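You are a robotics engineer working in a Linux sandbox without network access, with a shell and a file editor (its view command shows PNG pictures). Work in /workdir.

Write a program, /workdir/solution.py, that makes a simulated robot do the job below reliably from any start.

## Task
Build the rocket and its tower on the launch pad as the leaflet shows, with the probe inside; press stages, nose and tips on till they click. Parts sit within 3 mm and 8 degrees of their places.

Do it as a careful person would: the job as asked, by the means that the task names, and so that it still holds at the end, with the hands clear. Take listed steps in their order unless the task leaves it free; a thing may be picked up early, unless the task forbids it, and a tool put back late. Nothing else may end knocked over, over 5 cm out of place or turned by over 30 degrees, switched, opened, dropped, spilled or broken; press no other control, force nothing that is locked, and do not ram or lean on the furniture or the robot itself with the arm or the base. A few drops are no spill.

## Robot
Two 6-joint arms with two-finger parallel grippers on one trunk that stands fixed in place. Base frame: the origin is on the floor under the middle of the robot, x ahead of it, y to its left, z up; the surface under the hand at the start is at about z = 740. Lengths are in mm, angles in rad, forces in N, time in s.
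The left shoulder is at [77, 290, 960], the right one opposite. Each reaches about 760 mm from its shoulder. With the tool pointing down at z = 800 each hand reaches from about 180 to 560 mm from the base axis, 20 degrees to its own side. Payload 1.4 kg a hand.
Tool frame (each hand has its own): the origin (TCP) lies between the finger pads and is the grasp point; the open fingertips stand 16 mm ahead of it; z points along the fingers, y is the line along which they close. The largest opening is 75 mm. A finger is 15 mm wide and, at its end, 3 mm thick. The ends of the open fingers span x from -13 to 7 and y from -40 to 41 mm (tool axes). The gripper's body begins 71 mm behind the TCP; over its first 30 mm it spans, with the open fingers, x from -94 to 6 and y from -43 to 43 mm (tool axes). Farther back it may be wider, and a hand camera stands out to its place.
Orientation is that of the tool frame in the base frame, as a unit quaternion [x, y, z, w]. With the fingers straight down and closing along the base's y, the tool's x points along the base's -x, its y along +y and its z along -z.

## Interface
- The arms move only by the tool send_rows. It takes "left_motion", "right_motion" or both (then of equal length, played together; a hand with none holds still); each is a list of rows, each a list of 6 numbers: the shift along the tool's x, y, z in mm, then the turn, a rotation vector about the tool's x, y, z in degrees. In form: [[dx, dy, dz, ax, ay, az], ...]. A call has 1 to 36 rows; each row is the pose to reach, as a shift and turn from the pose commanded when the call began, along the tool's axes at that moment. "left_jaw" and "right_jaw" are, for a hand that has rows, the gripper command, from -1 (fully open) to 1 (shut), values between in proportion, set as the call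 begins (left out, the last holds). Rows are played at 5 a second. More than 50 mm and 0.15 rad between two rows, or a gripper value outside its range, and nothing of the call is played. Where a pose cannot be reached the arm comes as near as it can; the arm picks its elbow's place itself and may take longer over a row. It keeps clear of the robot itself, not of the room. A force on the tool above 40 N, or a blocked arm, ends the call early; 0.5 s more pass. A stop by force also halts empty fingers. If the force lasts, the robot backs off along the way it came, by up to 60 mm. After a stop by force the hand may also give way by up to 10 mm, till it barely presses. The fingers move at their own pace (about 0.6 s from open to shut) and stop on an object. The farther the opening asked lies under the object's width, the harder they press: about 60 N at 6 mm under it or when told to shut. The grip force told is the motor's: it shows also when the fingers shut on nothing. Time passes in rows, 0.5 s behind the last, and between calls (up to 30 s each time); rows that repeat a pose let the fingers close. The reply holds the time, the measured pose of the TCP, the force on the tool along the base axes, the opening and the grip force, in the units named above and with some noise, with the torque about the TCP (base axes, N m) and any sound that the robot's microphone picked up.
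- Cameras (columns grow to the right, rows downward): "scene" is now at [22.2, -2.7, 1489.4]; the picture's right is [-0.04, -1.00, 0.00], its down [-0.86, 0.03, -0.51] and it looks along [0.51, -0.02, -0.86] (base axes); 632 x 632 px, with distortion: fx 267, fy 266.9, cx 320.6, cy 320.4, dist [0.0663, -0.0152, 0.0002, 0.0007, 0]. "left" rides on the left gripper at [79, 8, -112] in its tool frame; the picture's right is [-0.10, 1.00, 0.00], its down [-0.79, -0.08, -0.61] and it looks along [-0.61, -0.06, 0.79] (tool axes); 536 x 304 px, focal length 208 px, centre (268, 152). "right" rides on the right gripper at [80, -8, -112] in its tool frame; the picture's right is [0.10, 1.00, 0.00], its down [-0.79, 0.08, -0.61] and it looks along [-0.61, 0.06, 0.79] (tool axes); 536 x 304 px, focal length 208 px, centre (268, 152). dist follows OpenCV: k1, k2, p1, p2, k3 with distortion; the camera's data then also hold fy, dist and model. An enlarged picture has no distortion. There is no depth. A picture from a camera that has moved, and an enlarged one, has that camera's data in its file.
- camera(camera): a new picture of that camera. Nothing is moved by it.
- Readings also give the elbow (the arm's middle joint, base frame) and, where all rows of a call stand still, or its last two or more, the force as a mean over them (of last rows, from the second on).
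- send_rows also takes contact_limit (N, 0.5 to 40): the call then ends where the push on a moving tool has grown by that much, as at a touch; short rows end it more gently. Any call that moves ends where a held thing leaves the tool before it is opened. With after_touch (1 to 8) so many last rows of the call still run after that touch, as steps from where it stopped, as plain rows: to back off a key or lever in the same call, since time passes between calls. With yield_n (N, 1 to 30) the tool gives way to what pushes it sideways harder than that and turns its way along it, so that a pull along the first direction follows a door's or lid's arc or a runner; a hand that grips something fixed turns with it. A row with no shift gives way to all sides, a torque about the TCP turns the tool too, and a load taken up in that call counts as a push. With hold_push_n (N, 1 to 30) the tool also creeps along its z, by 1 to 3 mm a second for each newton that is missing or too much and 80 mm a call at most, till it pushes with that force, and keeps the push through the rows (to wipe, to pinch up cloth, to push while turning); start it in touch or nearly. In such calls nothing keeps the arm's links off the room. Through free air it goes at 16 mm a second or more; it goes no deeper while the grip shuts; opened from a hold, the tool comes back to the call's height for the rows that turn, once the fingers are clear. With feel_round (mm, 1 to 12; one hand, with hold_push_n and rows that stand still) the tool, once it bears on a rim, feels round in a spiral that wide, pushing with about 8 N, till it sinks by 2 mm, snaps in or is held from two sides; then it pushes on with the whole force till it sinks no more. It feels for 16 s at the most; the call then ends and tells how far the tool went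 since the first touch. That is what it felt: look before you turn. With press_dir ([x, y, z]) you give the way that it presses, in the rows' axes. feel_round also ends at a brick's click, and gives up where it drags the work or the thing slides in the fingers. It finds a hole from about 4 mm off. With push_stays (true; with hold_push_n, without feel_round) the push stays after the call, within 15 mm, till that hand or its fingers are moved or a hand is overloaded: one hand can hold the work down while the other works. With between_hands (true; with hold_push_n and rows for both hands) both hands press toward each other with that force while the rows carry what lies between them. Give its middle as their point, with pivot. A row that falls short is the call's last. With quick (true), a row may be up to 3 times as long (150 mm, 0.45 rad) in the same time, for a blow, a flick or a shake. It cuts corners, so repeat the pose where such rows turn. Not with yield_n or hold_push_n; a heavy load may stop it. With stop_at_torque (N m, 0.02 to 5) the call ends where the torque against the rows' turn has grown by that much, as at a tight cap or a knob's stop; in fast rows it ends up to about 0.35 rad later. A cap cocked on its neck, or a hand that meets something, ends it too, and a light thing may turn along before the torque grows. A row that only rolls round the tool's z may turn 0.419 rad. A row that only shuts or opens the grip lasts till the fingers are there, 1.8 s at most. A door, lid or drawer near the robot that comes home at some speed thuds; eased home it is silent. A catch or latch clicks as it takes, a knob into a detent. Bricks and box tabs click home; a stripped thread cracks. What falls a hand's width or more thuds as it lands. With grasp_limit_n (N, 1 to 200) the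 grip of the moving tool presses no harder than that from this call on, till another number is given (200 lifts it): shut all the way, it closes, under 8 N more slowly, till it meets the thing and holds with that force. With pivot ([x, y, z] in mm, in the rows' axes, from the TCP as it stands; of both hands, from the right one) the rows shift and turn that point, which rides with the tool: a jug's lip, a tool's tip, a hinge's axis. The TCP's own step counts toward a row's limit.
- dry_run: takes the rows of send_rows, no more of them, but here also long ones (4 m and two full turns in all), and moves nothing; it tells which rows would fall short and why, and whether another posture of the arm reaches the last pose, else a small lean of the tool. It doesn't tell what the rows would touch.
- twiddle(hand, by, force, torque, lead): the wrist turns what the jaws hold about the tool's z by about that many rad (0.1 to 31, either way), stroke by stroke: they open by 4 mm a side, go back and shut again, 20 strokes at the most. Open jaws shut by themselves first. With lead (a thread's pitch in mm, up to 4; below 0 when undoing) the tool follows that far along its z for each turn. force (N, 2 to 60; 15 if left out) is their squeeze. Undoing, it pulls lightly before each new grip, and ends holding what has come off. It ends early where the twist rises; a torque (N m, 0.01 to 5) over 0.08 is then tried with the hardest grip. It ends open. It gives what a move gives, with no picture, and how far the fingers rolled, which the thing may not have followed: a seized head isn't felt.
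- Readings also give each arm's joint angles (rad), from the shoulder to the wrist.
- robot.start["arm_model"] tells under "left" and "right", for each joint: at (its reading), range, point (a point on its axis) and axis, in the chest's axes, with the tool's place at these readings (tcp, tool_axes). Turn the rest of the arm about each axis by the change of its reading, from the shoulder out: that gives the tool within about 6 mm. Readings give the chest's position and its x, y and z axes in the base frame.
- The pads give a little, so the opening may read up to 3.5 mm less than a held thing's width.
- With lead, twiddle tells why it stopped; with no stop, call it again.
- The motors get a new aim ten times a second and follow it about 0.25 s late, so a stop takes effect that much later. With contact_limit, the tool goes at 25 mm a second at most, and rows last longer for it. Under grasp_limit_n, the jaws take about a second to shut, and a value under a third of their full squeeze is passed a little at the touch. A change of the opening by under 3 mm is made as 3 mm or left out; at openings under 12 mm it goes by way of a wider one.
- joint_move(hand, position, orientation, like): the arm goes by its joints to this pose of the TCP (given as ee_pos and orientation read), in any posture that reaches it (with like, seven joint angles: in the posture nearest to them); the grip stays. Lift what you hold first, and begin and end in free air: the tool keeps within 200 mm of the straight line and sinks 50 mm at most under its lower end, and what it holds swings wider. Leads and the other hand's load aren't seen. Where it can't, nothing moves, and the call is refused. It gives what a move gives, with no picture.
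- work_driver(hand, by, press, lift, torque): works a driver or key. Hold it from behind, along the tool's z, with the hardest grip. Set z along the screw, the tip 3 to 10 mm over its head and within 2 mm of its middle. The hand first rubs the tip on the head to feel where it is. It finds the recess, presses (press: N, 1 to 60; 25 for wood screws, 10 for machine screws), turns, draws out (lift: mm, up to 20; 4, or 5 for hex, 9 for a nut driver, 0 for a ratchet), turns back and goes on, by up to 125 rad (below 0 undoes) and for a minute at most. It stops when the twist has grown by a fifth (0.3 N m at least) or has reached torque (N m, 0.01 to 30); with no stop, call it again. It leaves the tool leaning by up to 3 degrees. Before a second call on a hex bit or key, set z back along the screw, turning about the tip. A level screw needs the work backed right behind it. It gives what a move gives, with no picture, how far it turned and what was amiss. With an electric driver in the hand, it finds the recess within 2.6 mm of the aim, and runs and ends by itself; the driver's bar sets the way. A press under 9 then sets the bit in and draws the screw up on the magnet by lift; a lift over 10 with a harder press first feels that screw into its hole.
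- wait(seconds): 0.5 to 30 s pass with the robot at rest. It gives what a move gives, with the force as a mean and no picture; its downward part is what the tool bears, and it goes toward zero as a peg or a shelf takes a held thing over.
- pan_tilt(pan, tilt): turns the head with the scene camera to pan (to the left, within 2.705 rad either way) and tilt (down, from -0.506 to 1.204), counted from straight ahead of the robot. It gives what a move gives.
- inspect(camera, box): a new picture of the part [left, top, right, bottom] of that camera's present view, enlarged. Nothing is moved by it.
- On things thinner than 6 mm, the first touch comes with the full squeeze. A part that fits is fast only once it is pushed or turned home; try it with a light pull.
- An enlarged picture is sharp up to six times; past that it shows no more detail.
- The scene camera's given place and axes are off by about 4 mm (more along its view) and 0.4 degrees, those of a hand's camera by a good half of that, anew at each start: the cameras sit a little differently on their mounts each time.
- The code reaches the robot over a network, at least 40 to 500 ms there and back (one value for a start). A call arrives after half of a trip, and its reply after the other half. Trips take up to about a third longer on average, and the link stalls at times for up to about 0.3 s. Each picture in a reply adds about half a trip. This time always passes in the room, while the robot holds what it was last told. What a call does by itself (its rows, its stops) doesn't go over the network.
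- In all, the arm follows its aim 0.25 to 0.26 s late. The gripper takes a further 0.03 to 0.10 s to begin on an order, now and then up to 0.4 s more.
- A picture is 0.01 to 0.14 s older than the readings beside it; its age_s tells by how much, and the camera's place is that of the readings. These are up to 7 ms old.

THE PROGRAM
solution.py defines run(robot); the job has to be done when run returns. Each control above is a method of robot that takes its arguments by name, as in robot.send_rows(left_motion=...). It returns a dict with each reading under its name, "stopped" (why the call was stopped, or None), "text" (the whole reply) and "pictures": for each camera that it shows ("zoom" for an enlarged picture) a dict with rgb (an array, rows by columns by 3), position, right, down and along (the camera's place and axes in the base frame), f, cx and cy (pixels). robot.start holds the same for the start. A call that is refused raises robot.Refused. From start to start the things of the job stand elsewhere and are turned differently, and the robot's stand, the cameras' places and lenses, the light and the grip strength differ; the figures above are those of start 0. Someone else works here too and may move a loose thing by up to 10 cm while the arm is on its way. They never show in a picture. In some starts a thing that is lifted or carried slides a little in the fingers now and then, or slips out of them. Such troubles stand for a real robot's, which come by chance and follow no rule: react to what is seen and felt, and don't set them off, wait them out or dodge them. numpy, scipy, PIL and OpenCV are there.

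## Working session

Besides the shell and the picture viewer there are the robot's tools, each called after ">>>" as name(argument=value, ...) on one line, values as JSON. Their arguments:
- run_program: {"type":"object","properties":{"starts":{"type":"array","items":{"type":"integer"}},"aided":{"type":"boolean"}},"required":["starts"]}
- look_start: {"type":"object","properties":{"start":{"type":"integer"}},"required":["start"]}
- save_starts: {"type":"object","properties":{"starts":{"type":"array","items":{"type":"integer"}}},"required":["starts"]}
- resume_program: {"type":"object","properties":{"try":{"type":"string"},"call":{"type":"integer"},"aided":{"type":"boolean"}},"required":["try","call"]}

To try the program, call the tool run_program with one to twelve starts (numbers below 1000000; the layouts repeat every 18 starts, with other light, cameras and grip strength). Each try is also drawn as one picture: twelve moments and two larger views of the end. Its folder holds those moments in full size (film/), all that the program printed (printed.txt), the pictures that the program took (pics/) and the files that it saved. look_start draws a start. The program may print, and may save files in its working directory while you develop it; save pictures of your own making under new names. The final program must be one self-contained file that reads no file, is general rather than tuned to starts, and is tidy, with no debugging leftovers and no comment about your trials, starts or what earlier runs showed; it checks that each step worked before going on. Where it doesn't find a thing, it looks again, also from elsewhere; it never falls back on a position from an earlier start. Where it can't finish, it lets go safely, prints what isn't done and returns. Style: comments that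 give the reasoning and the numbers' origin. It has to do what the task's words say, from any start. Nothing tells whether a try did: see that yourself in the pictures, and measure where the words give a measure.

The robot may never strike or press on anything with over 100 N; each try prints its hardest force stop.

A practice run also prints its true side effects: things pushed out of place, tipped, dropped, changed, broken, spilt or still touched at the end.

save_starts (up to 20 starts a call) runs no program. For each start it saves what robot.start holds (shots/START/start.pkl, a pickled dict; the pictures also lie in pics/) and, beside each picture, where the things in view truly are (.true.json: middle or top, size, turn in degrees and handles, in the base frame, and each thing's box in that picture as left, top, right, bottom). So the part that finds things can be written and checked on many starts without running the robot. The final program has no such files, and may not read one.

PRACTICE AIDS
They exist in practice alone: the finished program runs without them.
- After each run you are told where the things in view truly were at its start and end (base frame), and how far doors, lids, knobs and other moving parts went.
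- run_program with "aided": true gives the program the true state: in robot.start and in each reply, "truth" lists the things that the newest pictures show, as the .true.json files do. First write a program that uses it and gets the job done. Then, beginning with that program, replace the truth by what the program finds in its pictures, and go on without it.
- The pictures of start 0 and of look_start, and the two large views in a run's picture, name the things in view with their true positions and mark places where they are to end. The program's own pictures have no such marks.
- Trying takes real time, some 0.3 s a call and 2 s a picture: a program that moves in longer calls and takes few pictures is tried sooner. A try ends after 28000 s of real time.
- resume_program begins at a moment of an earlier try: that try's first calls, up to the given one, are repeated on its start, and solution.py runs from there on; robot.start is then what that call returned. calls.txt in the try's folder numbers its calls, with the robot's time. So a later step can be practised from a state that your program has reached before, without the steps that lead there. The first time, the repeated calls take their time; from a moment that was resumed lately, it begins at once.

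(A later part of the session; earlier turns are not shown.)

```bash
cd /workdir && cat src/p9_job.py
```

```text
# ---------------------------------------------------------------------------
# Fitting a part into its seat
# ---------------------------------------------------------------------------

IN_HAND = spread((0.7, 1.5, 0.7), 1.0)          # just after the grip, along the tool's axes
IN_SEAT = spread((0.5, 0.5, 1.0), (0.25, 0.25, 0.4))    # the seats have about 0.3 mm of play
HOME = 1.5      # mm over its place up to which a part counts as seated: half of what the task allows


class Fitting:
    """Brings the part in a hand to `place` in the frame of `host`, or to `short` mm over it."""

    def __init__(self, scene, arm, host, place, short):
        self.scene, self.arm, self.host, self.place, self.short = scene, arm, host, place, short
        self.body, self.kind = arm.held, arm.held.kind
        self.foot = np.array([3.0 if self.kind is FIN else 0, 0, 0])    # the middle of what enters the seat
        self.clicks = arm.clicks

    def seat(self):
        return self.host.world() @ self.place

    def tool_at(self, height):
        return self.seat() @ shift(0, 0, height) @ inverse(self.body.T)

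    def offset(self):
        return apply(inverse(self.seat()) @ self.body.world(), self.foot) - self.foot

    def level(self):
        return self.offset()[2]

    def entered(self):
        """Within 7 mm sideways a part that misses its seat stands on it. A tip grips its stud from
        2 mm down, and gets no farther till it is pressed."""
        return (self.level() < self.kind.depth - (1 if self.kind.clicks else 2.5)
                and np.linalg.norm(self.offset()[:2]) < 7)

    def look(self):
        """Measures the part and the seat in one picture: what is wrong with the arm then drops out."""
        scene, arm = self.scene, self.arm
        scene.check_hold(arm)
        below = apply(self.seat(), self.kind.shape.corners - [0, 0, 25])
        picture = scene.picture(arm, np.vstack([scene.outline(self.body), below[below[:, 2] > TABLE_Z]]))
        built = [body for body in scene.bodies() if body.built]
        scene.orient(picture, arm, built, spread(0.1, 0.4))
        self.body.loosen(0.1 * IN_HAND, inverse(self.body.T) @ shift(*PINCH))
        return self.body in scene.observe(picture, arm.camera, built + [self.body])

    def note(self, what):  # dev
        DEV.log('   ', what, self.offset(), twist_of(inverse(self.seat()) @ self.body.world())[:3] / DEG, 'F', DEV.force(self.arm))  # dev

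    def approach(self):
        for body in self.host.line()[:-1]:
            body.loosen(0.4 * IN_SEAT)
        self.host.doubts = 0
        self.scene.travel(self.arm, self.arm.joints_above(self.tool_at(self.kind.depth + 4), 18))
        self.scene.look_round(self.arm)
        if not self.look():
            self.arm.sound = False
            raise Setback(f'the {self.kind.name} does not show in the hand')
        if self.host.doubts > 1:
            raise Setback(f'the {self.host.kind.name} is not as it was left')

    def align(self, aside):
        """Hovers 5 mm over the seat, such that the shoulder alone can lower the part onto it, `aside` of its
        middle: one joint moves far more truly than six. Gives the shoulder's turn for that."""
        arm, depth = self.arm, self.kind.depth
        arm.line_to(shift(*aside) @ self.tool_at(depth + 6), 8.0)
        looked = False
        for k in range(18):
            miss, J = arm.miss(shift(*aside) @ self.tool_at(depth), apply(self.body.T, self.foot))
            gap, drop = -miss[5], J[:, 1] / -J[5, 1]
            # The chamfers take in about 1 mm; what the joints cannot do at once is asked for less and less.
            allowed = spread((1.0, 1.0, 30 if self.kind.round else 1.2), 0.45) * (1 + 0.08 * k)
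            weigh = (np.eye(6) + np.outer(drop, np.eye(6)[5])) / allowed[:, None]
            weigh[5, 5] = 1 / 4
            DEV.log('    hover', ((miss - gap * drop) / spread(1, 1))[:5], gap, looked)  # dev
            if gap < 1.5:
                arm.follow([arm.q + np.eye(6)[1] * (5 - gap) / J[5, 1]], 4.0)
                looked = False
            elif k > 0 and not arm.nudge(miss - 5 * drop, J, weigh):
                looked = False
            elif looked and k > 0:
                break
            else:
                self.look()
                looked = True
        if np.linalg.norm((miss - gap * drop)[3:]) > 4:
            raise Setback(f'the {self.kind.name} does not come over its seat')
        return (max(gap, 0) + 3) / -J[5, 1]

    def push(self, q, force, jab=False):
        return self.arm.push(q, -force * self.seat()[:3, 2], apply(self.body.T, self.foot), jab)

    def joints_toward(self, height):
        """The joints for another level, with the part left where the seat has guided it sideways."""
        change = self.arm.joints_for(self.tool_at(height)) - self.arm.joints_for(self.tool_at(self.level()))
        return self.arm.q + np.nan_to_num(change)

    def slide(self, forces):
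        """Pushes the part down 6 mm at a time, with the next force whenever it has stuck."""
        forces = list(forces)
        while forces and (level := self.level()) > self.short + 0.7:
            self.push(self.joints_toward(max(level - 6, self.short - 1)), forces[0])
            self.note('slide %d' % forces[0])  # dev
            if level - self.level() < 1.5:
                forces.pop(0)
        self.push(self.arm.q, 1.5)
        self.arm.loosen(0.15 * DEG)
        self.look()
        self.note('slid')  # dev

    def enter(self):
        """The camera judges distance least well, so later tries begin a little farther or nearer."""
        away = unit((self.seat() - self.arm.camera.world())[:3, 3] * [1, 1, 0])
        for aside in (0, 1.0, -1.0):
            turn = self.align(aside * away)
            self.arm.follow([self.arm.q + np.eye(6)[1] * turn], 4.0, free=False)
            self.note('landed')  # dev
            self.slide((4, 6, 8, 11))
            if self.entered() or self.arm.clicks > self.clicks:
                return
            self.body.loosen(0.5 * IN_HAND, inverse(self.body.T) @ shift(*PINCH))
        self.arm.line_to(self.tool_at(self.kind.depth + 15))
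        self.arm.sound = False
        raise Setback(f'the {self.kind.name} does not go in')

    def press(self):
        """Ever harder till the click. A stretched arm counts as blocked once it has pushed with
        about 28 N for 0.4 s: what is needed beyond that is given in short jabs."""
        q, blocked = self.joints_toward(-1), False
        for force in (12, 16, 20, 24, 28, 33, 38, 43):
            if blocked and self.arm.clicks == self.clicks:
                self.push(q, 18)
            if self.arm.clicks == self.clicks:
                blocked |= not self.push(q, force, jab=blocked)
                self.note('press %d' % force)  # dev
        self.push(self.arm.q, 1.5)
        self.arm.loosen(0.2 * DEG)
        self.body.clicked |= self.arm.clicks > self.clicks

    def run(self):
        scene, arm, body = self.scene, self.arm, self.body
        if not self.entered():
            self.approach()
            self.enter()
        if self.kind.clicks:
            self.press()
        elif self.level() > self.short + HOME:
            self.slide((8, 12, 16))
        # What is let go short of its place may slide on.
        level = 0 if body.clicked else max(self.level(), 0)
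        self.push(arm.q, 0)
        body.put(self.host, self.place @ shift(0, 0, level / 3), spread((1, 1, 2), (0.6, 0.6, 1.5 + level / 2)))
        scene.release(arm)
        self.note('left')  # dev


# ---------------------------------------------------------------------------
# The job
# ---------------------------------------------------------------------------

Route = collections.namedtuple('Route', 'cost body arm grip width sound target turn short')


class Job(Scene):
    MOVES_A_STEP = 16       # picks, put-downs and setbacks after which a step is given up

    def __init__(self, robot):
        super().__init__(robot)
        self.placed = [None] * len(STEPS)
        self.pad.built = True
        self.troubles, self.attempt = [], None
        self.moves = collections.Counter()

    # -- the leaflet --

    def open_steps(self):
        return [step for step, body in enumerate(self.placed) if not (body and body.built)]

    def host(self, step):
        return self.pad if STEPS[step][1] is None else self.placed[STEPS[step][1]]

    def goal(self, step):
        host = self.host(step)
        return (host.world() if host else self.goal(STEPS[step][1])) @ STEPS[step][2]

    def loose(self):
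        return [body for body in self.bodies() if not body.built and body.kind is not RACK]

    def room_at(self, step, body):
        """The room when a step has come: earlier parts are in the rocket then, and gone from the table."""
        earlier = [k for k in self.open_steps() if k < step]
        gone = {STEPS[k][0] for k in earlier} - {STEPS[step][0]}
        return np.vstack([b.kind.room(b.world()) for b in self.bodies() if b is not body and (b.built or b.kind not in gone)]
                         + [STEPS[k][0].room(self.goal(k)) for k in earlier] + [self.clutter])

    # -- choosing --

    def route(self, body, step, detours=True):
        """The next leg on the cheapest way of a body to its seat in a step."""
        kind, room, later = body.kind, self.room(body), self.room_at(step, body)
        held = isinstance(body.parent, Arm)
        router = Router(self.arms, kind, self.troubles, body if held else None)
        start = router.hand(body.parent) if held else router.station(body.world(), room)
        target = end = router.seat(self.goal(step), later)
        now = step == self.open_steps()[0]
        cost = best_move(start, end)[0] if now else np.inf
        if detours and cost > 2 * MOVE_COST and np.isfinite(start.cost.min()):
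            lying = [rest for rest in kind.rests[1:] if abs(rest[2, 2] - body.world()[2, 2]) < 0.09]
            stations = router.between(self.spots, np.vstack([room, later]), lying)
            if kind is TOWER_ARM and now:
                # On the tower but turned wrongly, it can be taken flatter than from the table.
                stations += [router.seat(end.T @ Q, room) for Q in QUARTERS[1:]]
            around, first = best_detour(start, end, stations)
            if around < cost:
                cost, target = around, first
        i, g = best_move(start, target)[1]
        grip = router.grips[g] if held else kind.alike[start.turn[i, g]] @ router.grips[g]
        return Route(cost, body, self.arms[i], grip, router.widths[g], router.sound[g], target,
                     kind.alike[target.turn[i, g]], target.short[i, g])

    def last_step_for(self, body):
        return [step for step in self.open_steps() if STEPS[step][0] is body.kind][-1]

    def choose(self, step):
        """First comes any part that the growing rocket would put out of reach, then the part of this step."""
        for body in self.loose():
            if body.kind not in (FIN, STEPS[step][0]):
                later = self.last_step_for(body)
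                if np.isinf(Router(self.arms, body.kind).station(body.world(), self.room_at(later, body)).cost.min()):
                    route = self.route(body, later)
                    if np.isfinite(route.cost):
                        return route
        options = [body for body in self.loose() if body.kind is STEPS[step][0]]
        # One that is in this seat already is finished first.
        options = [body for body in options if self.in_seat(body, step)] or options
        routes = [self.route(body, step, detours=False) for body in options]
        if min((route.cost for route in routes), default=0) > 2 * MOVE_COST:
            routes = [self.route(body, step) for body in options]
        return min(routes, key=lambda route: route.cost, default=None)

    def in_seat(self, body, step, level=None):
        """Is it in this step's seat, and not over `level` mm short of home (or else: at all entered)?"""
        off = inverse(self.goal(step)) @ body.kind.nearest(body.world(), self.goal(step))
        return (np.linalg.norm(off[:2, 3]) < 3 and off[2, 3] < (level or body.kind.depth - 1)
                and np.linalg.norm(twist_of(off)[:3]) < 8 * DEG)

    def accept(self, step):
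        """Ticks a step off if its part has been seen at home, having clicked where it should. One that
        will go no farther in try after try may be nearly the task's 3 mm short."""
        level = min(HOME + 0.15 * self.moves[step], 2.8)
        for body in self.loose():
            if (body.kind is STEPS[step][0] and body.parent is self.host(step) and not body.doubts
                    and body.clicked >= body.kind.clicks and self.in_seat(body, step, level)):
                body.relabel(inverse(body.T) @ body.kind.nearest(body.T, STEPS[step][2]))
                body.settle(STEPS[step][2], IN_SEAT * (1, 1, 10 if body.kind.round else 1, 1, 1, 1))
                body.built, self.placed[step] = True, body
                return True
        return False

    # -- handling --

    def opening(self, tool, width, body):
        """As wide round a part as the neighbours allow, up to 13 mm a side."""
        room = self.room(body)
        gap = next((gap for gap in (13, 10, 7.5, 6) if np.isfinite(hand_cost(tool[None], width + 2 * gap + 2, room)[0])),
                   FINGER_GAP - 0.5)
        return min(width + 2 * gap, FULL_OPENING)

    def over(self, tool, body):
        """How far the tool has to rise for the fingertips to be over a body."""
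        return self.outline(body)[:, 2].max() - apply(tool, PINCH)[2] + 10

    def check_hold(self, arm):
        """Shut on nothing, the fingers read about 0; the thinnest part, a fin, reads 3 mm."""
        body = arm.held
        if body and arm.opening < 1.5:
            self.rest(body, body.world(), ON_TABLE)
            body.lost, arm.held = True, None
            raise Setback(f'the {body.kind.name} is not in the hand')

    def pick(self, route, lift):
        arm, body, G = route.arm, route.body, route.grip
        tool = body.world() @ G
        self.travel(arm, arm.joints_above(tool, self.over(tool, body) + 15),
                    **arm.jaw(self.opening(tool, route.width, body)))
        if body not in self.look_round(arm) and not self.look_at(arm, body):
            body.doubts = 2
            raise Setback(f'the {body.kind.name} is not where it was')
        arm.line_to(shift(0, 0, 1.5) @ body.world() @ G)
        if not self.look_at(arm, body):
            body.doubts = 2
            raise Setback(f'the {body.kind.name} is not between the fingers')
        axes = (body.world() @ G)[:3, :3].T
        weigh = np.zeros((7, 6))
        weigh[:3, :3], weigh[3:6, 3:], weigh[6, 5] = axes / (np.c_[2, 3, 2].T * DEG), axes / np.c_[3, 1.5, 3].T, 1 / 1.5
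        for k in range(6):
            miss, J = arm.miss(body.world() @ G, PINCH)
            if arm.nudge(miss, J, weigh / (1 + 0.1 * k)):
                break
        arm.grip(0)
        DEV.log('  gripped', arm.opening, 'after', k, miss / spread(1, 1))  # dev
        if body.parent:
            self.unsettle(body.parent, 0.3 * ON_TABLE if body.kind is FIN else IN_SEAT)
        # The pads centre the part and square it up; its place and turn in their plane stay as they were.
        pinch = shift(*PINCH)
        off = twist_of(inverse(arm.world() @ pinch) @ body.world() @ G @ pinch) * [0, 1, 0, 1, 0, 1]
        body.put(arm, pinch @ small_pose(off) @ inverse(G @ pinch), IN_HAND, G @ pinch)
        if not route.sound:
            body.loosen(spread((2, 2, 15 * (not body.kind.round)), 2), shift(*apply(G, PINCH)))
        arm.held, arm.sound = body, route.sound and abs(arm.opening + 1 - route.width) < 2.5
        self.check_hold(arm)
        if lift:
            arm.line_to(shift(0, 0, 25) @ arm.world(), 10.0)
            self.check_hold(arm)
            before = body.T  # dev
            arm.sound &= self.look_at(arm, body)
            DEV.log('  lifted', arm.sound, twist_of(inverse(before @ G @ pinch) @ body.T @ G @ pinch) / spread(1, 1), arm.opening)  # dev

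    def release(self, arm):
        """Opens the hand, lifts it off the part and checks that the part has stayed."""
        body, arm.held = arm.held, None
        arm.grip(self.opening(arm.world(), arm.opening + 1, body))
        arm.line_to(shift(0, 0, self.over(arm.world(), body) + 12) @ arm.world(), 10.0)
        if not self.look_at(arm, body) and not self.look_for(body):
            body.doubts = 2
            raise Setback(f'the {body.kind.name} is not where it was let go')

    def put_down(self, arm, T):
        body = arm.held
        self.travel(arm, arm.joints_above(T @ inverse(body.T), 30))
        self.check_hold(arm)
        self.look_round(arm)
        self.look_at(arm, body)
        arm.line_to(shift(0, 0, 7) @ T @ inverse(body.T), 10.0)
        # The joints' springs turn the 4 mm too many into a push of a newton or two.
        arm.line_to(shift(0, 0, -4) @ T @ inverse(body.T), 4.0, free=False)
        now = body.world()
        DEV.log('  put down', twist_of(inverse(T) @ now) / spread(1, 1), DEV.force(arm))  # dev
        arm.push(arm.q, np.zeros(3), PINCH)
        self.rest(body, shift(*(now - T)[:2, 3], 0) @ T, ON_TABLE)
        self.release(arm)

    def advance(self, step):
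        """One move toward a step: a pick, a put-down or the fitting."""
        for body in self.bodies():
            if body.parent is None and body is not self.pad:
                self.unsettle(body, 0.12 * ON_TABLE)
        holder = next((arm for arm in self.arms if arm.held), None)
        if holder:
            self.check_hold(holder)
            body = holder.held
            route = self.route(body, step if body.kind is STEPS[step][0] else self.last_step_for(body))
        else:
            route = self.choose(step)
        if route is None or np.isinf(route.cost):
            raise Setback(f'no way is found to fit the {STEPS[step][0].name}')
        arm, body = route.arm, route.body
        self.attempt = arm, (route.target.T @ route.turn if holder else body.world()) @ route.grip
        tool = self.attempt[1]  # dev
        DEV.log('== step', step, 'deliver' if holder else 'pick', body.kind.name, arm.name, 'cost', route.cost, 'lean', round(np.degrees(np.arctan2(-tool[2, 0], -tool[2, 2]))), 'at', tool[:3, 3].round(), 'seat' if route.target.seat else 'table', 'short', route.short, 't', DEV.clock(), 'call', DEV.calls)  # dev
        if not holder:
            self.pick(route, lift=not (route.target.seat and self.in_seat(body, step)))
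        elif route.target.seat:
            body.relabel(inverse(route.turn))
            Fitting(self, arm, self.host(step), inverse(self.host(step).world()) @ route.target.T, route.short).run()
        else:
            self.put_down(arm, route.target.T @ route.turn)

    def recheck(self, body):
        """Looks again at a part that should be in a seat. If it is not home there, its step is open again."""
        body.loosen(JOLTED)
        body.built = False
        body.doubts = 0 if self.look_for(body) else 2
        if body in self.placed:
            self.accept(self.placed.index(body))

    def recover(self, step):
        """Lifts the hands, and finds what is lost or in doubt: from the hand, from the head, from all round."""
        for arm in self.arms:
            if np.abs(arm.q - arm.park).max() > 0.1:
                arm.line_to(shift(0, 0, 50) @ arm.world(), 10.0)
                self.check_hold(arm)
                self.glance(arm)
        if self.unsure():
            self.survey()
            self.search()
        host = self.host(step)
        if host.doubts > 1 and host is not self.pad:
            self.recheck(host)
        for body in self.unsure():
            if body.kind is STEPS[step][0]:
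                # It is nowhere on the table: it may have dropped into its seat.
                body.put(host, STEPS[step][2], JOLTED)
                body.lost = False
                self.recheck(body)
                body.lost = body.doubts > 0
                break

    def build(self):
        self.survey()
        if self.pad.lost:
            self.search()
        for arm in self.arms:
            self.calibrate(arm)
        shaken = bool(self.unsure())
        while (steps := self.open_steps()) and self.moves[step := steps[0]] < self.MOVES_A_STEP:
            try:
                self.attempt = None
                if shaken:
                    shaken = False
                    self.recover(step)
                elif not self.accept(step):
                    self.moves[step] += 1
                    self.advance(step)
            except Setback as setback:
                DEV.log('!! SETBACK', setback)  # dev
                print('Setback:', setback)
                self.troubles += [self.attempt] if self.attempt else []
                self.moves[step] += self.attempt is None
                shaken = True

    def finish(self):
        for arm in self.arms:
            self.park(arm)
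        undone = [STEPS[step][0].name for step in self.open_steps()]
        print('Not done: ' + ', '.join(undone) if undone else 'The rocket and its tower are built.')
```

```bash
cd /workdir && cat src/p4_parts.py src/p1_shapes.py
```

```text
# ---------------------------------------------------------------------------
# The parts. Sizes are read off enlarged pictures; each frame has its origin under the part
# as it stands in the rocket, and z up.
# ---------------------------------------------------------------------------

SPINS = [rot(2, a * DEG) for a in range(0, 360, 10)]


def grips(width, points, headings=(0,)):
    """Tool poses that pinch a part at each (x, z), at every lean about the closing line; higher up
    where the fingertips' corners (7 mm from the pinch each way) would come within 3.5 mm of its foot."""
    return [(shift(x, 0, max(z, 3.5 + 7 * (np.cos(lean) + abs(np.sin(lean))))) @ rot(2, heading * DEG) @ rot(1, -lean)
             @ TOOL_DOWN @ shift(*-PINCH), width)
            for x, z in points for heading in headings for lean in np.arange(-180, 180, 7.5) * DEG]


def column(radius, top, x=0.0, y=0.0, half=(0.0, 0.0)):
    """An upright rounded box that a part fills: what the hand has to keep out of."""
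    return (x, y, *half, radius, top)


def distances(points, room):
    """From each point (..., 3) to the nearest of some columns."""
    x, y, yaw, half_x, half_y, radius, top = room.astype(np.float32).T
    px, py, pz = np.moveaxis(points.astype(np.float32), -1, 0)[..., None]
    dx, dy, c, s = px - x, py - y, np.cos(yaw), np.sin(yaw)
    a, b = np.maximum(np.abs(c * dx + s * dy) - half_x, 0), np.maximum(np.abs(c * dy - s * dx) - half_y, 0)
    a, b = np.maximum(np.sqrt(a * a + b * b) - radius, 0), np.maximum(pz - top, 0)
    return np.sqrt((a * a + b * b).min(-1, initial=1e8))


def stud(radius, z0, z1, colour):
    return [(radius, z0, colour), (radius, z1 - 1, colour), (radius - 1, z1, colour), (0, z1, colour)]


class Kind:
    """One sort of thing. `alike` are the turns after which it is the same; `lying` are its
    poses at rest on a table other than standing; `depth` is how far it slides into its seat.
    `makeshift` holds are good enough to bring it nearer, but not to fit it."""

    def __init__(self, name, solids, columns, holds=(), alike=(np.eye(4),), lying=(), depth=0.0, clicks=False,
                 makeshift=()):
        self.name, self.shape, self.columns = name, Shape(solids), np.array(columns, float)
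        holds = [(G, width, sound) for group, sound in ((holds, True), (makeshift, False))
                 for G, width in group if self.fits_in_hand(G, width)]
        self.grips, self.widths, self.sound = (np.array([hold[k] for hold in holds]) for k in range(3))
        self.alike, self.round = np.array(alike), alike is SPINS
        self.depth, self.clicks = depth, clicks
        self.height = self.shape.corners[:, 2].max()
        self.rests = [np.eye(4)]
        for R in lying:
            self.rests.append(shift(*-apply(R, self.shape.centre)[:2], -apply(R, self.shape.corners)[:, 2].min()) @ R)

    def fits_in_hand(self, G, width):
        """Do only the fingers' inner faces touch the part?"""
        centres, radii = hand_balls(G[None], width + 1)
        gaps = distances(centres[0], self.room(np.eye(4))) - radii
        return ((gaps > np.where(np.arange(len(radii)) < 2 * len(FINGER_BALLS), 0, 5)) | (centres[0, :, 2] < -radii - 5)).all()

    def nearest(self, T, goal):
        """T, turned by that one of the like turns which brings it nearest to `goal`."""
        return T @ self.alike[np.trace((inverse(goal) @ T @ self.alike)[:, :3, :3], axis1=1, axis2=2).argmax()]

    def room(self, T):
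        """The columns that it fills at a pose, as (x, y, yaw, half length, half width, radius, top)."""
        if T[2, 2] > 0.97:
            c = self.columns
            return np.c_[apply(T, c[:, [0, 1, 5]])[:, :2], np.full(len(c), yaw_of(T)), c[:, 2:5], c[:, 5] + T[2, 3]]
        heading = np.arctan2(T[1, 2], T[0, 2])
        corners = apply(rot(2, -heading) @ T, self.shape.corners)
        low, high = corners.min(0), corners.max(0)
        return np.array([[*apply(rot(2, heading), (low + high) / 2)[:2], heading, *(high - low)[:2] / 2, 0, high[2]]])


class Assembly:
    """Things that stand on one another, as one upright kind with one shape."""
    rests = alike = [np.eye(4)]

    def __init__(self, things):
        self.things, self.shape = things, self
        self.corners = np.vstack([apply(T, shape.corners) for shape, T in things])
        self.centre = (self.corners.min(0) + self.corners.max(0)) / 2
        self.radius = np.linalg.norm(self.corners - self.centre, axis=1).max() + 0.5

    def edges(self, eye):
        edges = [(shape.edges(apply(inverse(T), eye)), T) for shape, T in self.things]
        return (np.vstack([apply(T, points) for (points, _), T in edges]),
                np.vstack([along @ T[:3, :3].T for (_, along), T in edges]))

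    def hit(self, eye, rays):
        hits = [(shape.hit(apply(inverse(T), eye), rays @ T[:3, :3]), T) for shape, T in self.things]
        return first_hit([(t, normal @ T[:3, :3].T, colour) for (t, normal, colour), T in hits])


def tail_solids():
    """A nozzle, a core with the stud, and four sectors whose lips form the T-slots."""
    solids = [Turned([(0, 0, 0), (18.7, 0, BLACK), (18, 15, BLACK), (24, 15, WHITE), (24, 20, WHITE),
                      (12.7, 20, WHITE)] + stud(12.7, 59.5, 68, WHITE)[1:]),
              prism([apply(Q, (13.1, y, 0))[:2] for Q in QUARTERS for y in (-4.4, 4.4)], (20, 59.5), WHITE)]
    arc = np.linspace(np.arcsin(4.4 / 24), np.arccos(4.4 / 24), 12)
    for Q in QUARTERS:
        solids.append(prism([*(24 * np.c_[np.cos(arc), np.sin(arc)]), (13.1, 4.4), (4.4, 13.1)], (20, 59.5), WHITE, Q))
        solids += [prism([(20.4, 2.4 * s), (23.9, 2.4 * s), (23.6, 4.4 * s), (20.4, 4.4 * s)], (20, 58), WHITE, Q)
                   for s in (-1, 1)]
    return solids


PAD_TOP = 12.3
PINS = [apply(Q, (33.23, 33.23, 0))[:2] for Q in QUARTERS]
SOCKET_Y = 90.0
RACK_TOP = 6.0
RACK_ROWS = (-54, -18, 18, 54)
RACK_SLOTS = [shift(-23, y, RACK_TOP) for y in RACK_ROWS]
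ON_SIDE = [rot(1, 90 * DEG)]

PAD = Kind('pad',
           [box((-73.6, 73.6), (-73.6, 111.7), (1.5, PAD_TOP), SLATE),
            box((-73.6, 73.6), (-73.6, 111.7), (0, 1.5), UNKNOWN), square_post(5.85, PAD_TOP, 25.6, 1, SLATE)]
           + [Turned([(0, PAD_TOP, 0)] + stud(3.75, PAD_TOP, 30, SLATE), pin) for pin in PINS]
           + [box((12.25, 16.8), (-16.8, 16.8), (PAD_TOP, 25), SLATE, shift(0, SOCKET_Y, 0) @ Q) for Q in QUARTERS],
           [column(0, PAD_TOP, 0, 19, (74, 93)), column(0, 26, half=(6, 6)), column(0, 25, 0, SOCKET_Y, (17, 17))]
           + [column(4, 30, *pin) for pin in PINS])
RACK = Kind('rack',
            [box((-25.3, 26.3), (-72, 72), (0, RACK_TOP), GREY)]
            + [box((-11.4, 22.5), (y + 2.7 * s, y + 6.4 * s), (RACK_TOP, 16), GREY) for y in RACK_ROWS for s in (-1, 1)],
            [column(0, RACK_TOP, half=(26, 72))] + [column(0, 16, 5.5, y, (17, 6.4)) for y in RACK_ROWS])
TAIL = Kind('tail', tail_solids(), [column(24, 60), column(13, 68)],
            grips(48, [(0, 38)], (25, 35, 45, 55, 65)), QUARTERS, [rot(1, 90 * DEG) @ rot(2, 45 * DEG)], depth=13.6)
FIN = Kind('fin',
           [box((0, 5.9), (-4, 4), (0, 39), RED),
            Block([(x, y, z) for x, z in ((5.9, 0), (46, 0), (46, 13), (11, 39), (5.9, 39)) for y in (-2.05, 2.05)], RED)],
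           [column(0, 39, 3, 0, (3, 4))] + [column(0, top, x, 0, (5, 2)) for x, top in ((11, 39), (21, 35), (31, 28), (41, 20))],
           grips(4.1, [(22, 23), (28, 22), (33, 21.5)], (0, 180)),
           lying=[rot(0, 88 * DEG), rot(0, -88 * DEG)], depth=40)
BOOSTER = Kind('booster',
               [Turned([(0, 0, 0), (10.9, 0, BLACK), (11, 18.8, BLACK), (12, 18.8, BLUE), (12, 53.9, BLUE),
                        (12, 59.1, WHITE), (12, 66, BLUE)] + stud(7.5, 66, 74, BLUE))],
               [column(12, 66), column(7.5, 74)], grips(24, [(0, 46), (0, 56)]), SPINS, ON_SIDE, depth=18)
TIP = Kind('tip',
           [Turned([(0, 0, 0), (12, 0, RED), (12, 8, RED), (10.5, 14.4, RED), (7.9, 20, RED), (3.9, 25, RED),
                    (1.3, 28.2, RED), (0, 28.2, RED)])],
           [column(12, 14), column(9.5, 21), column(5, 29)], grips(24, [(0, 11.5)]), SPINS, [rot(1, 108 * DEG)],
           depth=8, clicks=True, makeshift=grips(24, [(0, 17), (0, 22)]))
LOWER_TANK = Kind('lower tank',
                  [Turned([(0, 0, 0), (24, 0, WHITE), (24, 30, WHITE), (24, 35, RED), (24, 37, WHITE),
                           (24, 42, RED), (24, 46, WHITE)] + stud(14.9, 46, 55, WHITE))],
                  [column(24, 46), column(15, 55)], grips(48, [(0, 22), (0, 32)]), SPINS, ON_SIDE,
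                  depth=8.5, clicks=True)
COLLAR = Kind('collar',
              [Turned([(0, 0, 0), (24, 0, BLACK), (24, 8, BLACK), (20, 22, BLACK)] + stud(8.9, 22, 31, BLACK))],
              [column(24, 14), column(22, 22), column(9, 31)], grips(48, [(0, 11.5)]), SPINS, [rot(1, 106 * DEG)],
              depth=9, clicks=True)
UPPER_TANK = Kind('upper tank',
                  [Turned([(0, 0, 0), (20, 0, BLUE), (20, 19.9, BLUE), (20, 25.1, WHITE), (20, 30, BLUE)]
                          + stud(16.5, 30, 38, BLUE)[:3]
                          + [(12.4, 38, BLUE), (11.4, 37, BLUE), (11.4, 30, BLUE), (0, 30, BLUE)])],
                  [column(20, 30), column(16.6, 38)], grips(40, [(0, 15)]), SPINS, ON_SIDE, depth=9, clicks=True)
PROBE = Kind('probe',
             [Turned([(0, 0, 0), (11, 0, GOLD), (11, 11.5, GOLD), (11, 17.4, NAVY), (11, 21, GOLD),
                      (3.3, 26, GOLD), (7, 29.5, SILVER), (7, 31, SILVER), (0, 31, SILVER)])],
             [column(11, 23), column(7, 31)], grips(22, [(0, 20), (0, 13)]), SPINS, ON_SIDE, depth=8)
NOSE = Kind('nose',
            [Turned([(0, 34, 0), (13.5, 34, UNKNOWN), (17, 21, UNKNOWN), (17, 0, GREY), (20, 0, WHITE), (20, 22, WHITE),
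                     (16.9, 34.1, WHITE), (13, 42.5, RED), (8.5, 49.5, RED), (2, 56.5, RED), (0, 57, RED)])],
            [column(20, 30), column(17, 41), column(11, 52), column(5, 57)], grips(40, [(0, 13)]), SPINS,
            [rot(1, 104.5 * DEG), rot(1, 114 * DEG)], depth=8, clicks=True)
TOWER = Kind('tower',
             [box((-12, 12), (-12, 12), (0, 11), YELLOW), box((-12, 12), (-12, 12), (135, 140), YELLOW),
              square_post(5, 140, 154, 1, YELLOW), box((-11.5, 11.5), (-11.5, 11.5), (11, 135), UNKNOWN)]
             + [box((9.5, 12), (9.5, 12), (11, 135), YELLOW, Q) for Q in QUARTERS],
             [column(0, 140, half=(12, 12)), column(0, 154, half=(5, 5))], grips(24, [(0, 85), (0, 102)]), QUARTERS,
             ON_SIDE, depth=13)
TOWER_ARM = Kind('tower arm',
                 [box((5.3, 11), (-11, 11), (0, 13), YELLOW, Q) for Q in QUARTERS]
                 + [box(xs, (-7, 7), (0, 11.2), BLACK if k % 2 else YELLOW)
                    for k, xs in enumerate(itertools.pairwise((11, 39.6, 44.6, 49.7, 54.7, 59.8, 64.8, 66)))],
                 [column(0, 13, half=(11, 11)), column(0, 11, 38.5, 0, (27.5, 7))],
                 grips(22, [(0, 11.5)], (0, 180)) + grips(14, [(26, 11.5), (45, 11.5)], (0, 180)),
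                 lying=[rot(0, 90 * DEG), rot(0, -90 * DEG)], depth=14,
                 makeshift=grips(32, [(0, 11.5), (30, 11.5), (52, 11.5)], (-30, 30, 150, 210)))

# The leaflet, step by step: the part, the step that gave its seat (None: the pad), and its place there.
# Of like parts the far ones come first, so that the hand need not reach over the near ones.
STEPS = ([(TAIL, None, shift(0, 0, PAD_TOP))]
         + [(FIN, 0, QUARTERS[k] @ shift(13.6, 0, 19)) for k in (0, 1, 3, 2)]
         + [(BOOSTER, None, shift(*PINS[k], PAD_TOP)) for k in (0, 3, 1, 2)]
         + [(TIP, 5 + k, shift(0, 0, 66)) for k in range(4)]
         + [(LOWER_TANK, 0, shift(0, 0, 59.7)), (COLLAR, 13, shift(0, 0, 46)), (UPPER_TANK, 14, shift(0, 0, 22)),
            (PROBE, 15, shift(0, 0, 30)), (NOSE, 15, shift(0, 0, 30)), (TOWER, None, shift(0, SOCKET_Y, PAD_TOP)),
            (TOWER_ARM, 18, shift(0, 0, 140) @ rot(2, -90 * DEG))])



# ---------------------------------------------------------------------------
# Shapes: turned solids and convex blocks, which rays can hit and which have edges
# ---------------------------------------------------------------------------

# Colours as the scene camera shows them in neutral light: on walls, which the wood tints, and on tops.
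# UNKNOWN stands for whatever has no one colour (a lattice, print, the room).
(UNKNOWN, WOOD, WHITE, RED, BLUE, BLACK, YELLOW, NAVY, SILVER, SLATE, GREY, RUBBER, GOLD) = range(13)
WALLS = np.array([(0, 0, 0), (108, 77, 52), (159, 149, 143), (118, 36, 32), (41, 65, 121), (39, 32, 29),
                  (145, 111, 23), (40, 35, 44), (145, 144, 146), (64, 63, 68), (62, 60, 63), (35, 34, 35),
                  (135, 98, 31)], np.float32)
TOPS = np.array([(0, 0, 0), (154, 113, 77), (220, 219, 218), (169, 44, 46), (51, 94, 180), (56, 55, 56),
                 (220, 183, 46), (36, 40, 66), (171, 170, 173), (92, 93, 101), (108, 106, 112), (48, 47, 48),
                 (205, 163, 74)], np.float32)
EDGE_STEP = 1.6     # mm between the points at which an edge is looked for


def fractions(length):
    n = int(length / EDGE_STEP + 0.37) + 1
    return (np.arange(n) + 0.5) / n


class Turned:
    """A solid of revolution. Its outline runs from the axis at the bottom out, up and back in;
    each (radius, height, colour) gives the colour of the stretch that ends there."""

    def __init__(self, outline, at=(0, 0)):
        self.r, self.z, colour = np.array(outline, float).T
        self.colour = colour[1:].astype(int)
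        self.at = np.array([at[0], at[1], 0.0])
        self.dr, self.dz = np.diff(self.r), np.diff(self.z)

    def fixed_edges(self):
        """Rings where the colour changes or the outline bends by over 20 degrees."""
        slope = np.arctan2(self.dz, self.dr)
        for k in range(1, len(self.dr)):
            if self.colour[k] != self.colour[k - 1] or abs(wrap(slope[k] - slope[k - 1])) > 20 * DEG:
                a = 2 * np.pi * fractions(2 * np.pi * self.r[k])
                c, s = np.cos(a), np.sin(a)
                yield (np.c_[self.r[k] * c, self.r[k] * s, self.z[k] + 0 * a] + self.at,
                       np.c_[-s, c, 0 * a])

    def outline_edges(self, eye):
        """The lines along which the sight from `eye` grazes each conical stretch."""
        e = eye - self.at
        for r, z, dr, dz in zip(self.r, self.z, self.dr, self.dz):
            if dz < 1.5:
                continue
            cos = (r + dr * (e[2] - z) / dz) / (np.hypot(e[0], e[1]) + 1e-9)
            if abs(cos) < 1:
                s = fractions(np.hypot(dr, dz))[:, None]
                for a in np.arctan2(e[1], e[0]) + np.arccos(cos) * np.array([-1, 1]):
                    along = np.array([dr * np.cos(a), dr * np.sin(a), dz])
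                    foot = np.array([r * np.cos(a), r * np.sin(a), z]) + self.at
                    yield foot + s * along, np.tile(unit(along), (len(s), 1))

    def hit(self, eye, rays):
        """For each ray: distance to the first face it meets, that face's normal and its colour."""
        e = eye - self.at
        dx, dy, dw = rays.T[:, :, None]
        r, z, dr = self.r[:-1], self.z[:-1], self.dr
        flat = np.abs(self.dz) < 0.05
        dz = np.where(flat, 1.0, self.dz)
        r0, r1 = r + dr * (e[2] - z) / dz, dr * dw / dz     # the cone's radius along the ray
        a, b = dx * dx + dy * dy - r1 * r1, e[0] * dx + e[1] * dy - r0 * r1
        with np.errstate(invalid='ignore', divide='ignore'):
            root = np.sqrt(b * b - a * (e[0] ** 2 + e[1] ** 2 - r0 * r0))
            t = np.where(flat, (z - e[2]) / dw, (-b - np.sign(dz) * root) / a)
            s = np.where(flat, (np.hypot(e[0] + t * dx, e[1] + t * dy) - r) / (dr + 1e-9),
                         (e[2] + t * dw - z) / dz)
            t = np.where((s >= 0) & (s <= 1) & (t > 0), t, np.inf)
        k = t.argmin(1)
        t = t.min(1)
        out = unit(e[:2] + np.where(np.isfinite(t), t, 0)[:, None] * rays[:, :2])
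        return t, unit(np.c_[out * self.dz[k, None], -dr[k]]), self.colour[k]

    def corners(self):
        a = np.arange(12) * np.pi / 6
        return np.vstack([np.c_[r * np.cos(a), r * np.sin(a), z + 0 * a]
                          for r, z in zip(self.r, self.z)]) + self.at


class Block:
    """The convex hull of some points, in one colour."""

    def __init__(self, points, colour):
        self.points, self.colour = np.array(points, float), colour
        self.hull = ConvexHull(self.points)
        self.planes = np.unique(self.hull.equations.round(5), axis=0)

    def fixed_edges(self):
        """Creases of over 20 degrees."""
        hull, ends = self.hull, []
        for i, others in enumerate(hull.neighbors):
            for j in others[others > i]:
                if hull.equations[i, :3] @ hull.equations[j, :3] < np.cos(20 * DEG):
                    ends.append(sorted(set(hull.simplices[i]) & set(hull.simplices[j])))
        for a, b in self.points[sorted(ends)]:
            s = fractions(np.linalg.norm(b - a))[:, None]
            yield a + s * (b - a), np.tile(unit(b - a), (len(s), 1))

    def outline_edges(self, eye):
        return ()

    def hit(self, eye, rays):
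        rate = rays @ self.planes[:, :3].T + 1e-12
        t = -(self.planes[:, :3] @ eye + self.planes[:, 3]) / rate
        entry = np.where(rate < 0, t, -np.inf)
        t_in, t_out = entry.max(1), np.where(rate > 0, t, np.inf).min(1)
        return (np.where((t_in < t_out) & (t_in > 0), t_in, np.inf),
                self.planes[entry.argmax(1), :3], np.full(len(rays), self.colour))

    def corners(self):
        return self.points


def box(xs, ys, zs, colour, place=np.eye(4)):
    return Block(apply(place, list(itertools.product(xs, ys, zs))), colour)


def prism(outline, zs, colour, place=np.eye(4)):
    return Block(apply(place, [(x, y, z) for x, y in outline for z in zs]), colour)


def square_post(half, z0, z1, bevel, colour):
    """A square peg with a bevelled top."""
    return Block([(sx * h, sy * h, z) for sx in (-1, 1) for sy in (-1, 1)
                  for h, z in ((half, z0), (half, z1 - bevel), (half - bevel, z1))], colour)


QUARTERS = [rot(2, k * np.pi / 2) for k in range(4)]


class Shape:
    """Some solids that move together."""

    def __init__(self, solids):
        self.solids = solids
        self.corners = np.vstack([s.corners() for s in solids])
        self.centre = (self.corners.min(0) + self.corners.max(0)) / 2
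        self.radius = np.linalg.norm(self.corners - self.centre, axis=1).max() + 0.5
        edges = [e for s in solids if np.any(s.colour != UNKNOWN) for e in s.fixed_edges()]
        self.fixed = [np.vstack(part) for part in zip(*edges)] if edges else [np.zeros((0, 3))] * 2

    def edges(self, eye):
        """Points on all edges that may show from `eye`, and the edges' directions there."""
        edges = [self.fixed] + [e for s in self.solids for e in s.outline_edges(eye)]
        return [np.vstack(part) for part in zip(*edges)]

    def hit(self, eye, rays):
        return first_hit([solid.hit(eye, rays) for solid in self.solids])


def first_hit(hits):
    best, normal, colour = hits[0]
    for t, n, c in hits[1:]:
        nearer = t < best
        best[nearer], normal[nearer], colour[nearer] = t[nearer], n[nearer], c[nearer]
    return best, normal, colour
```

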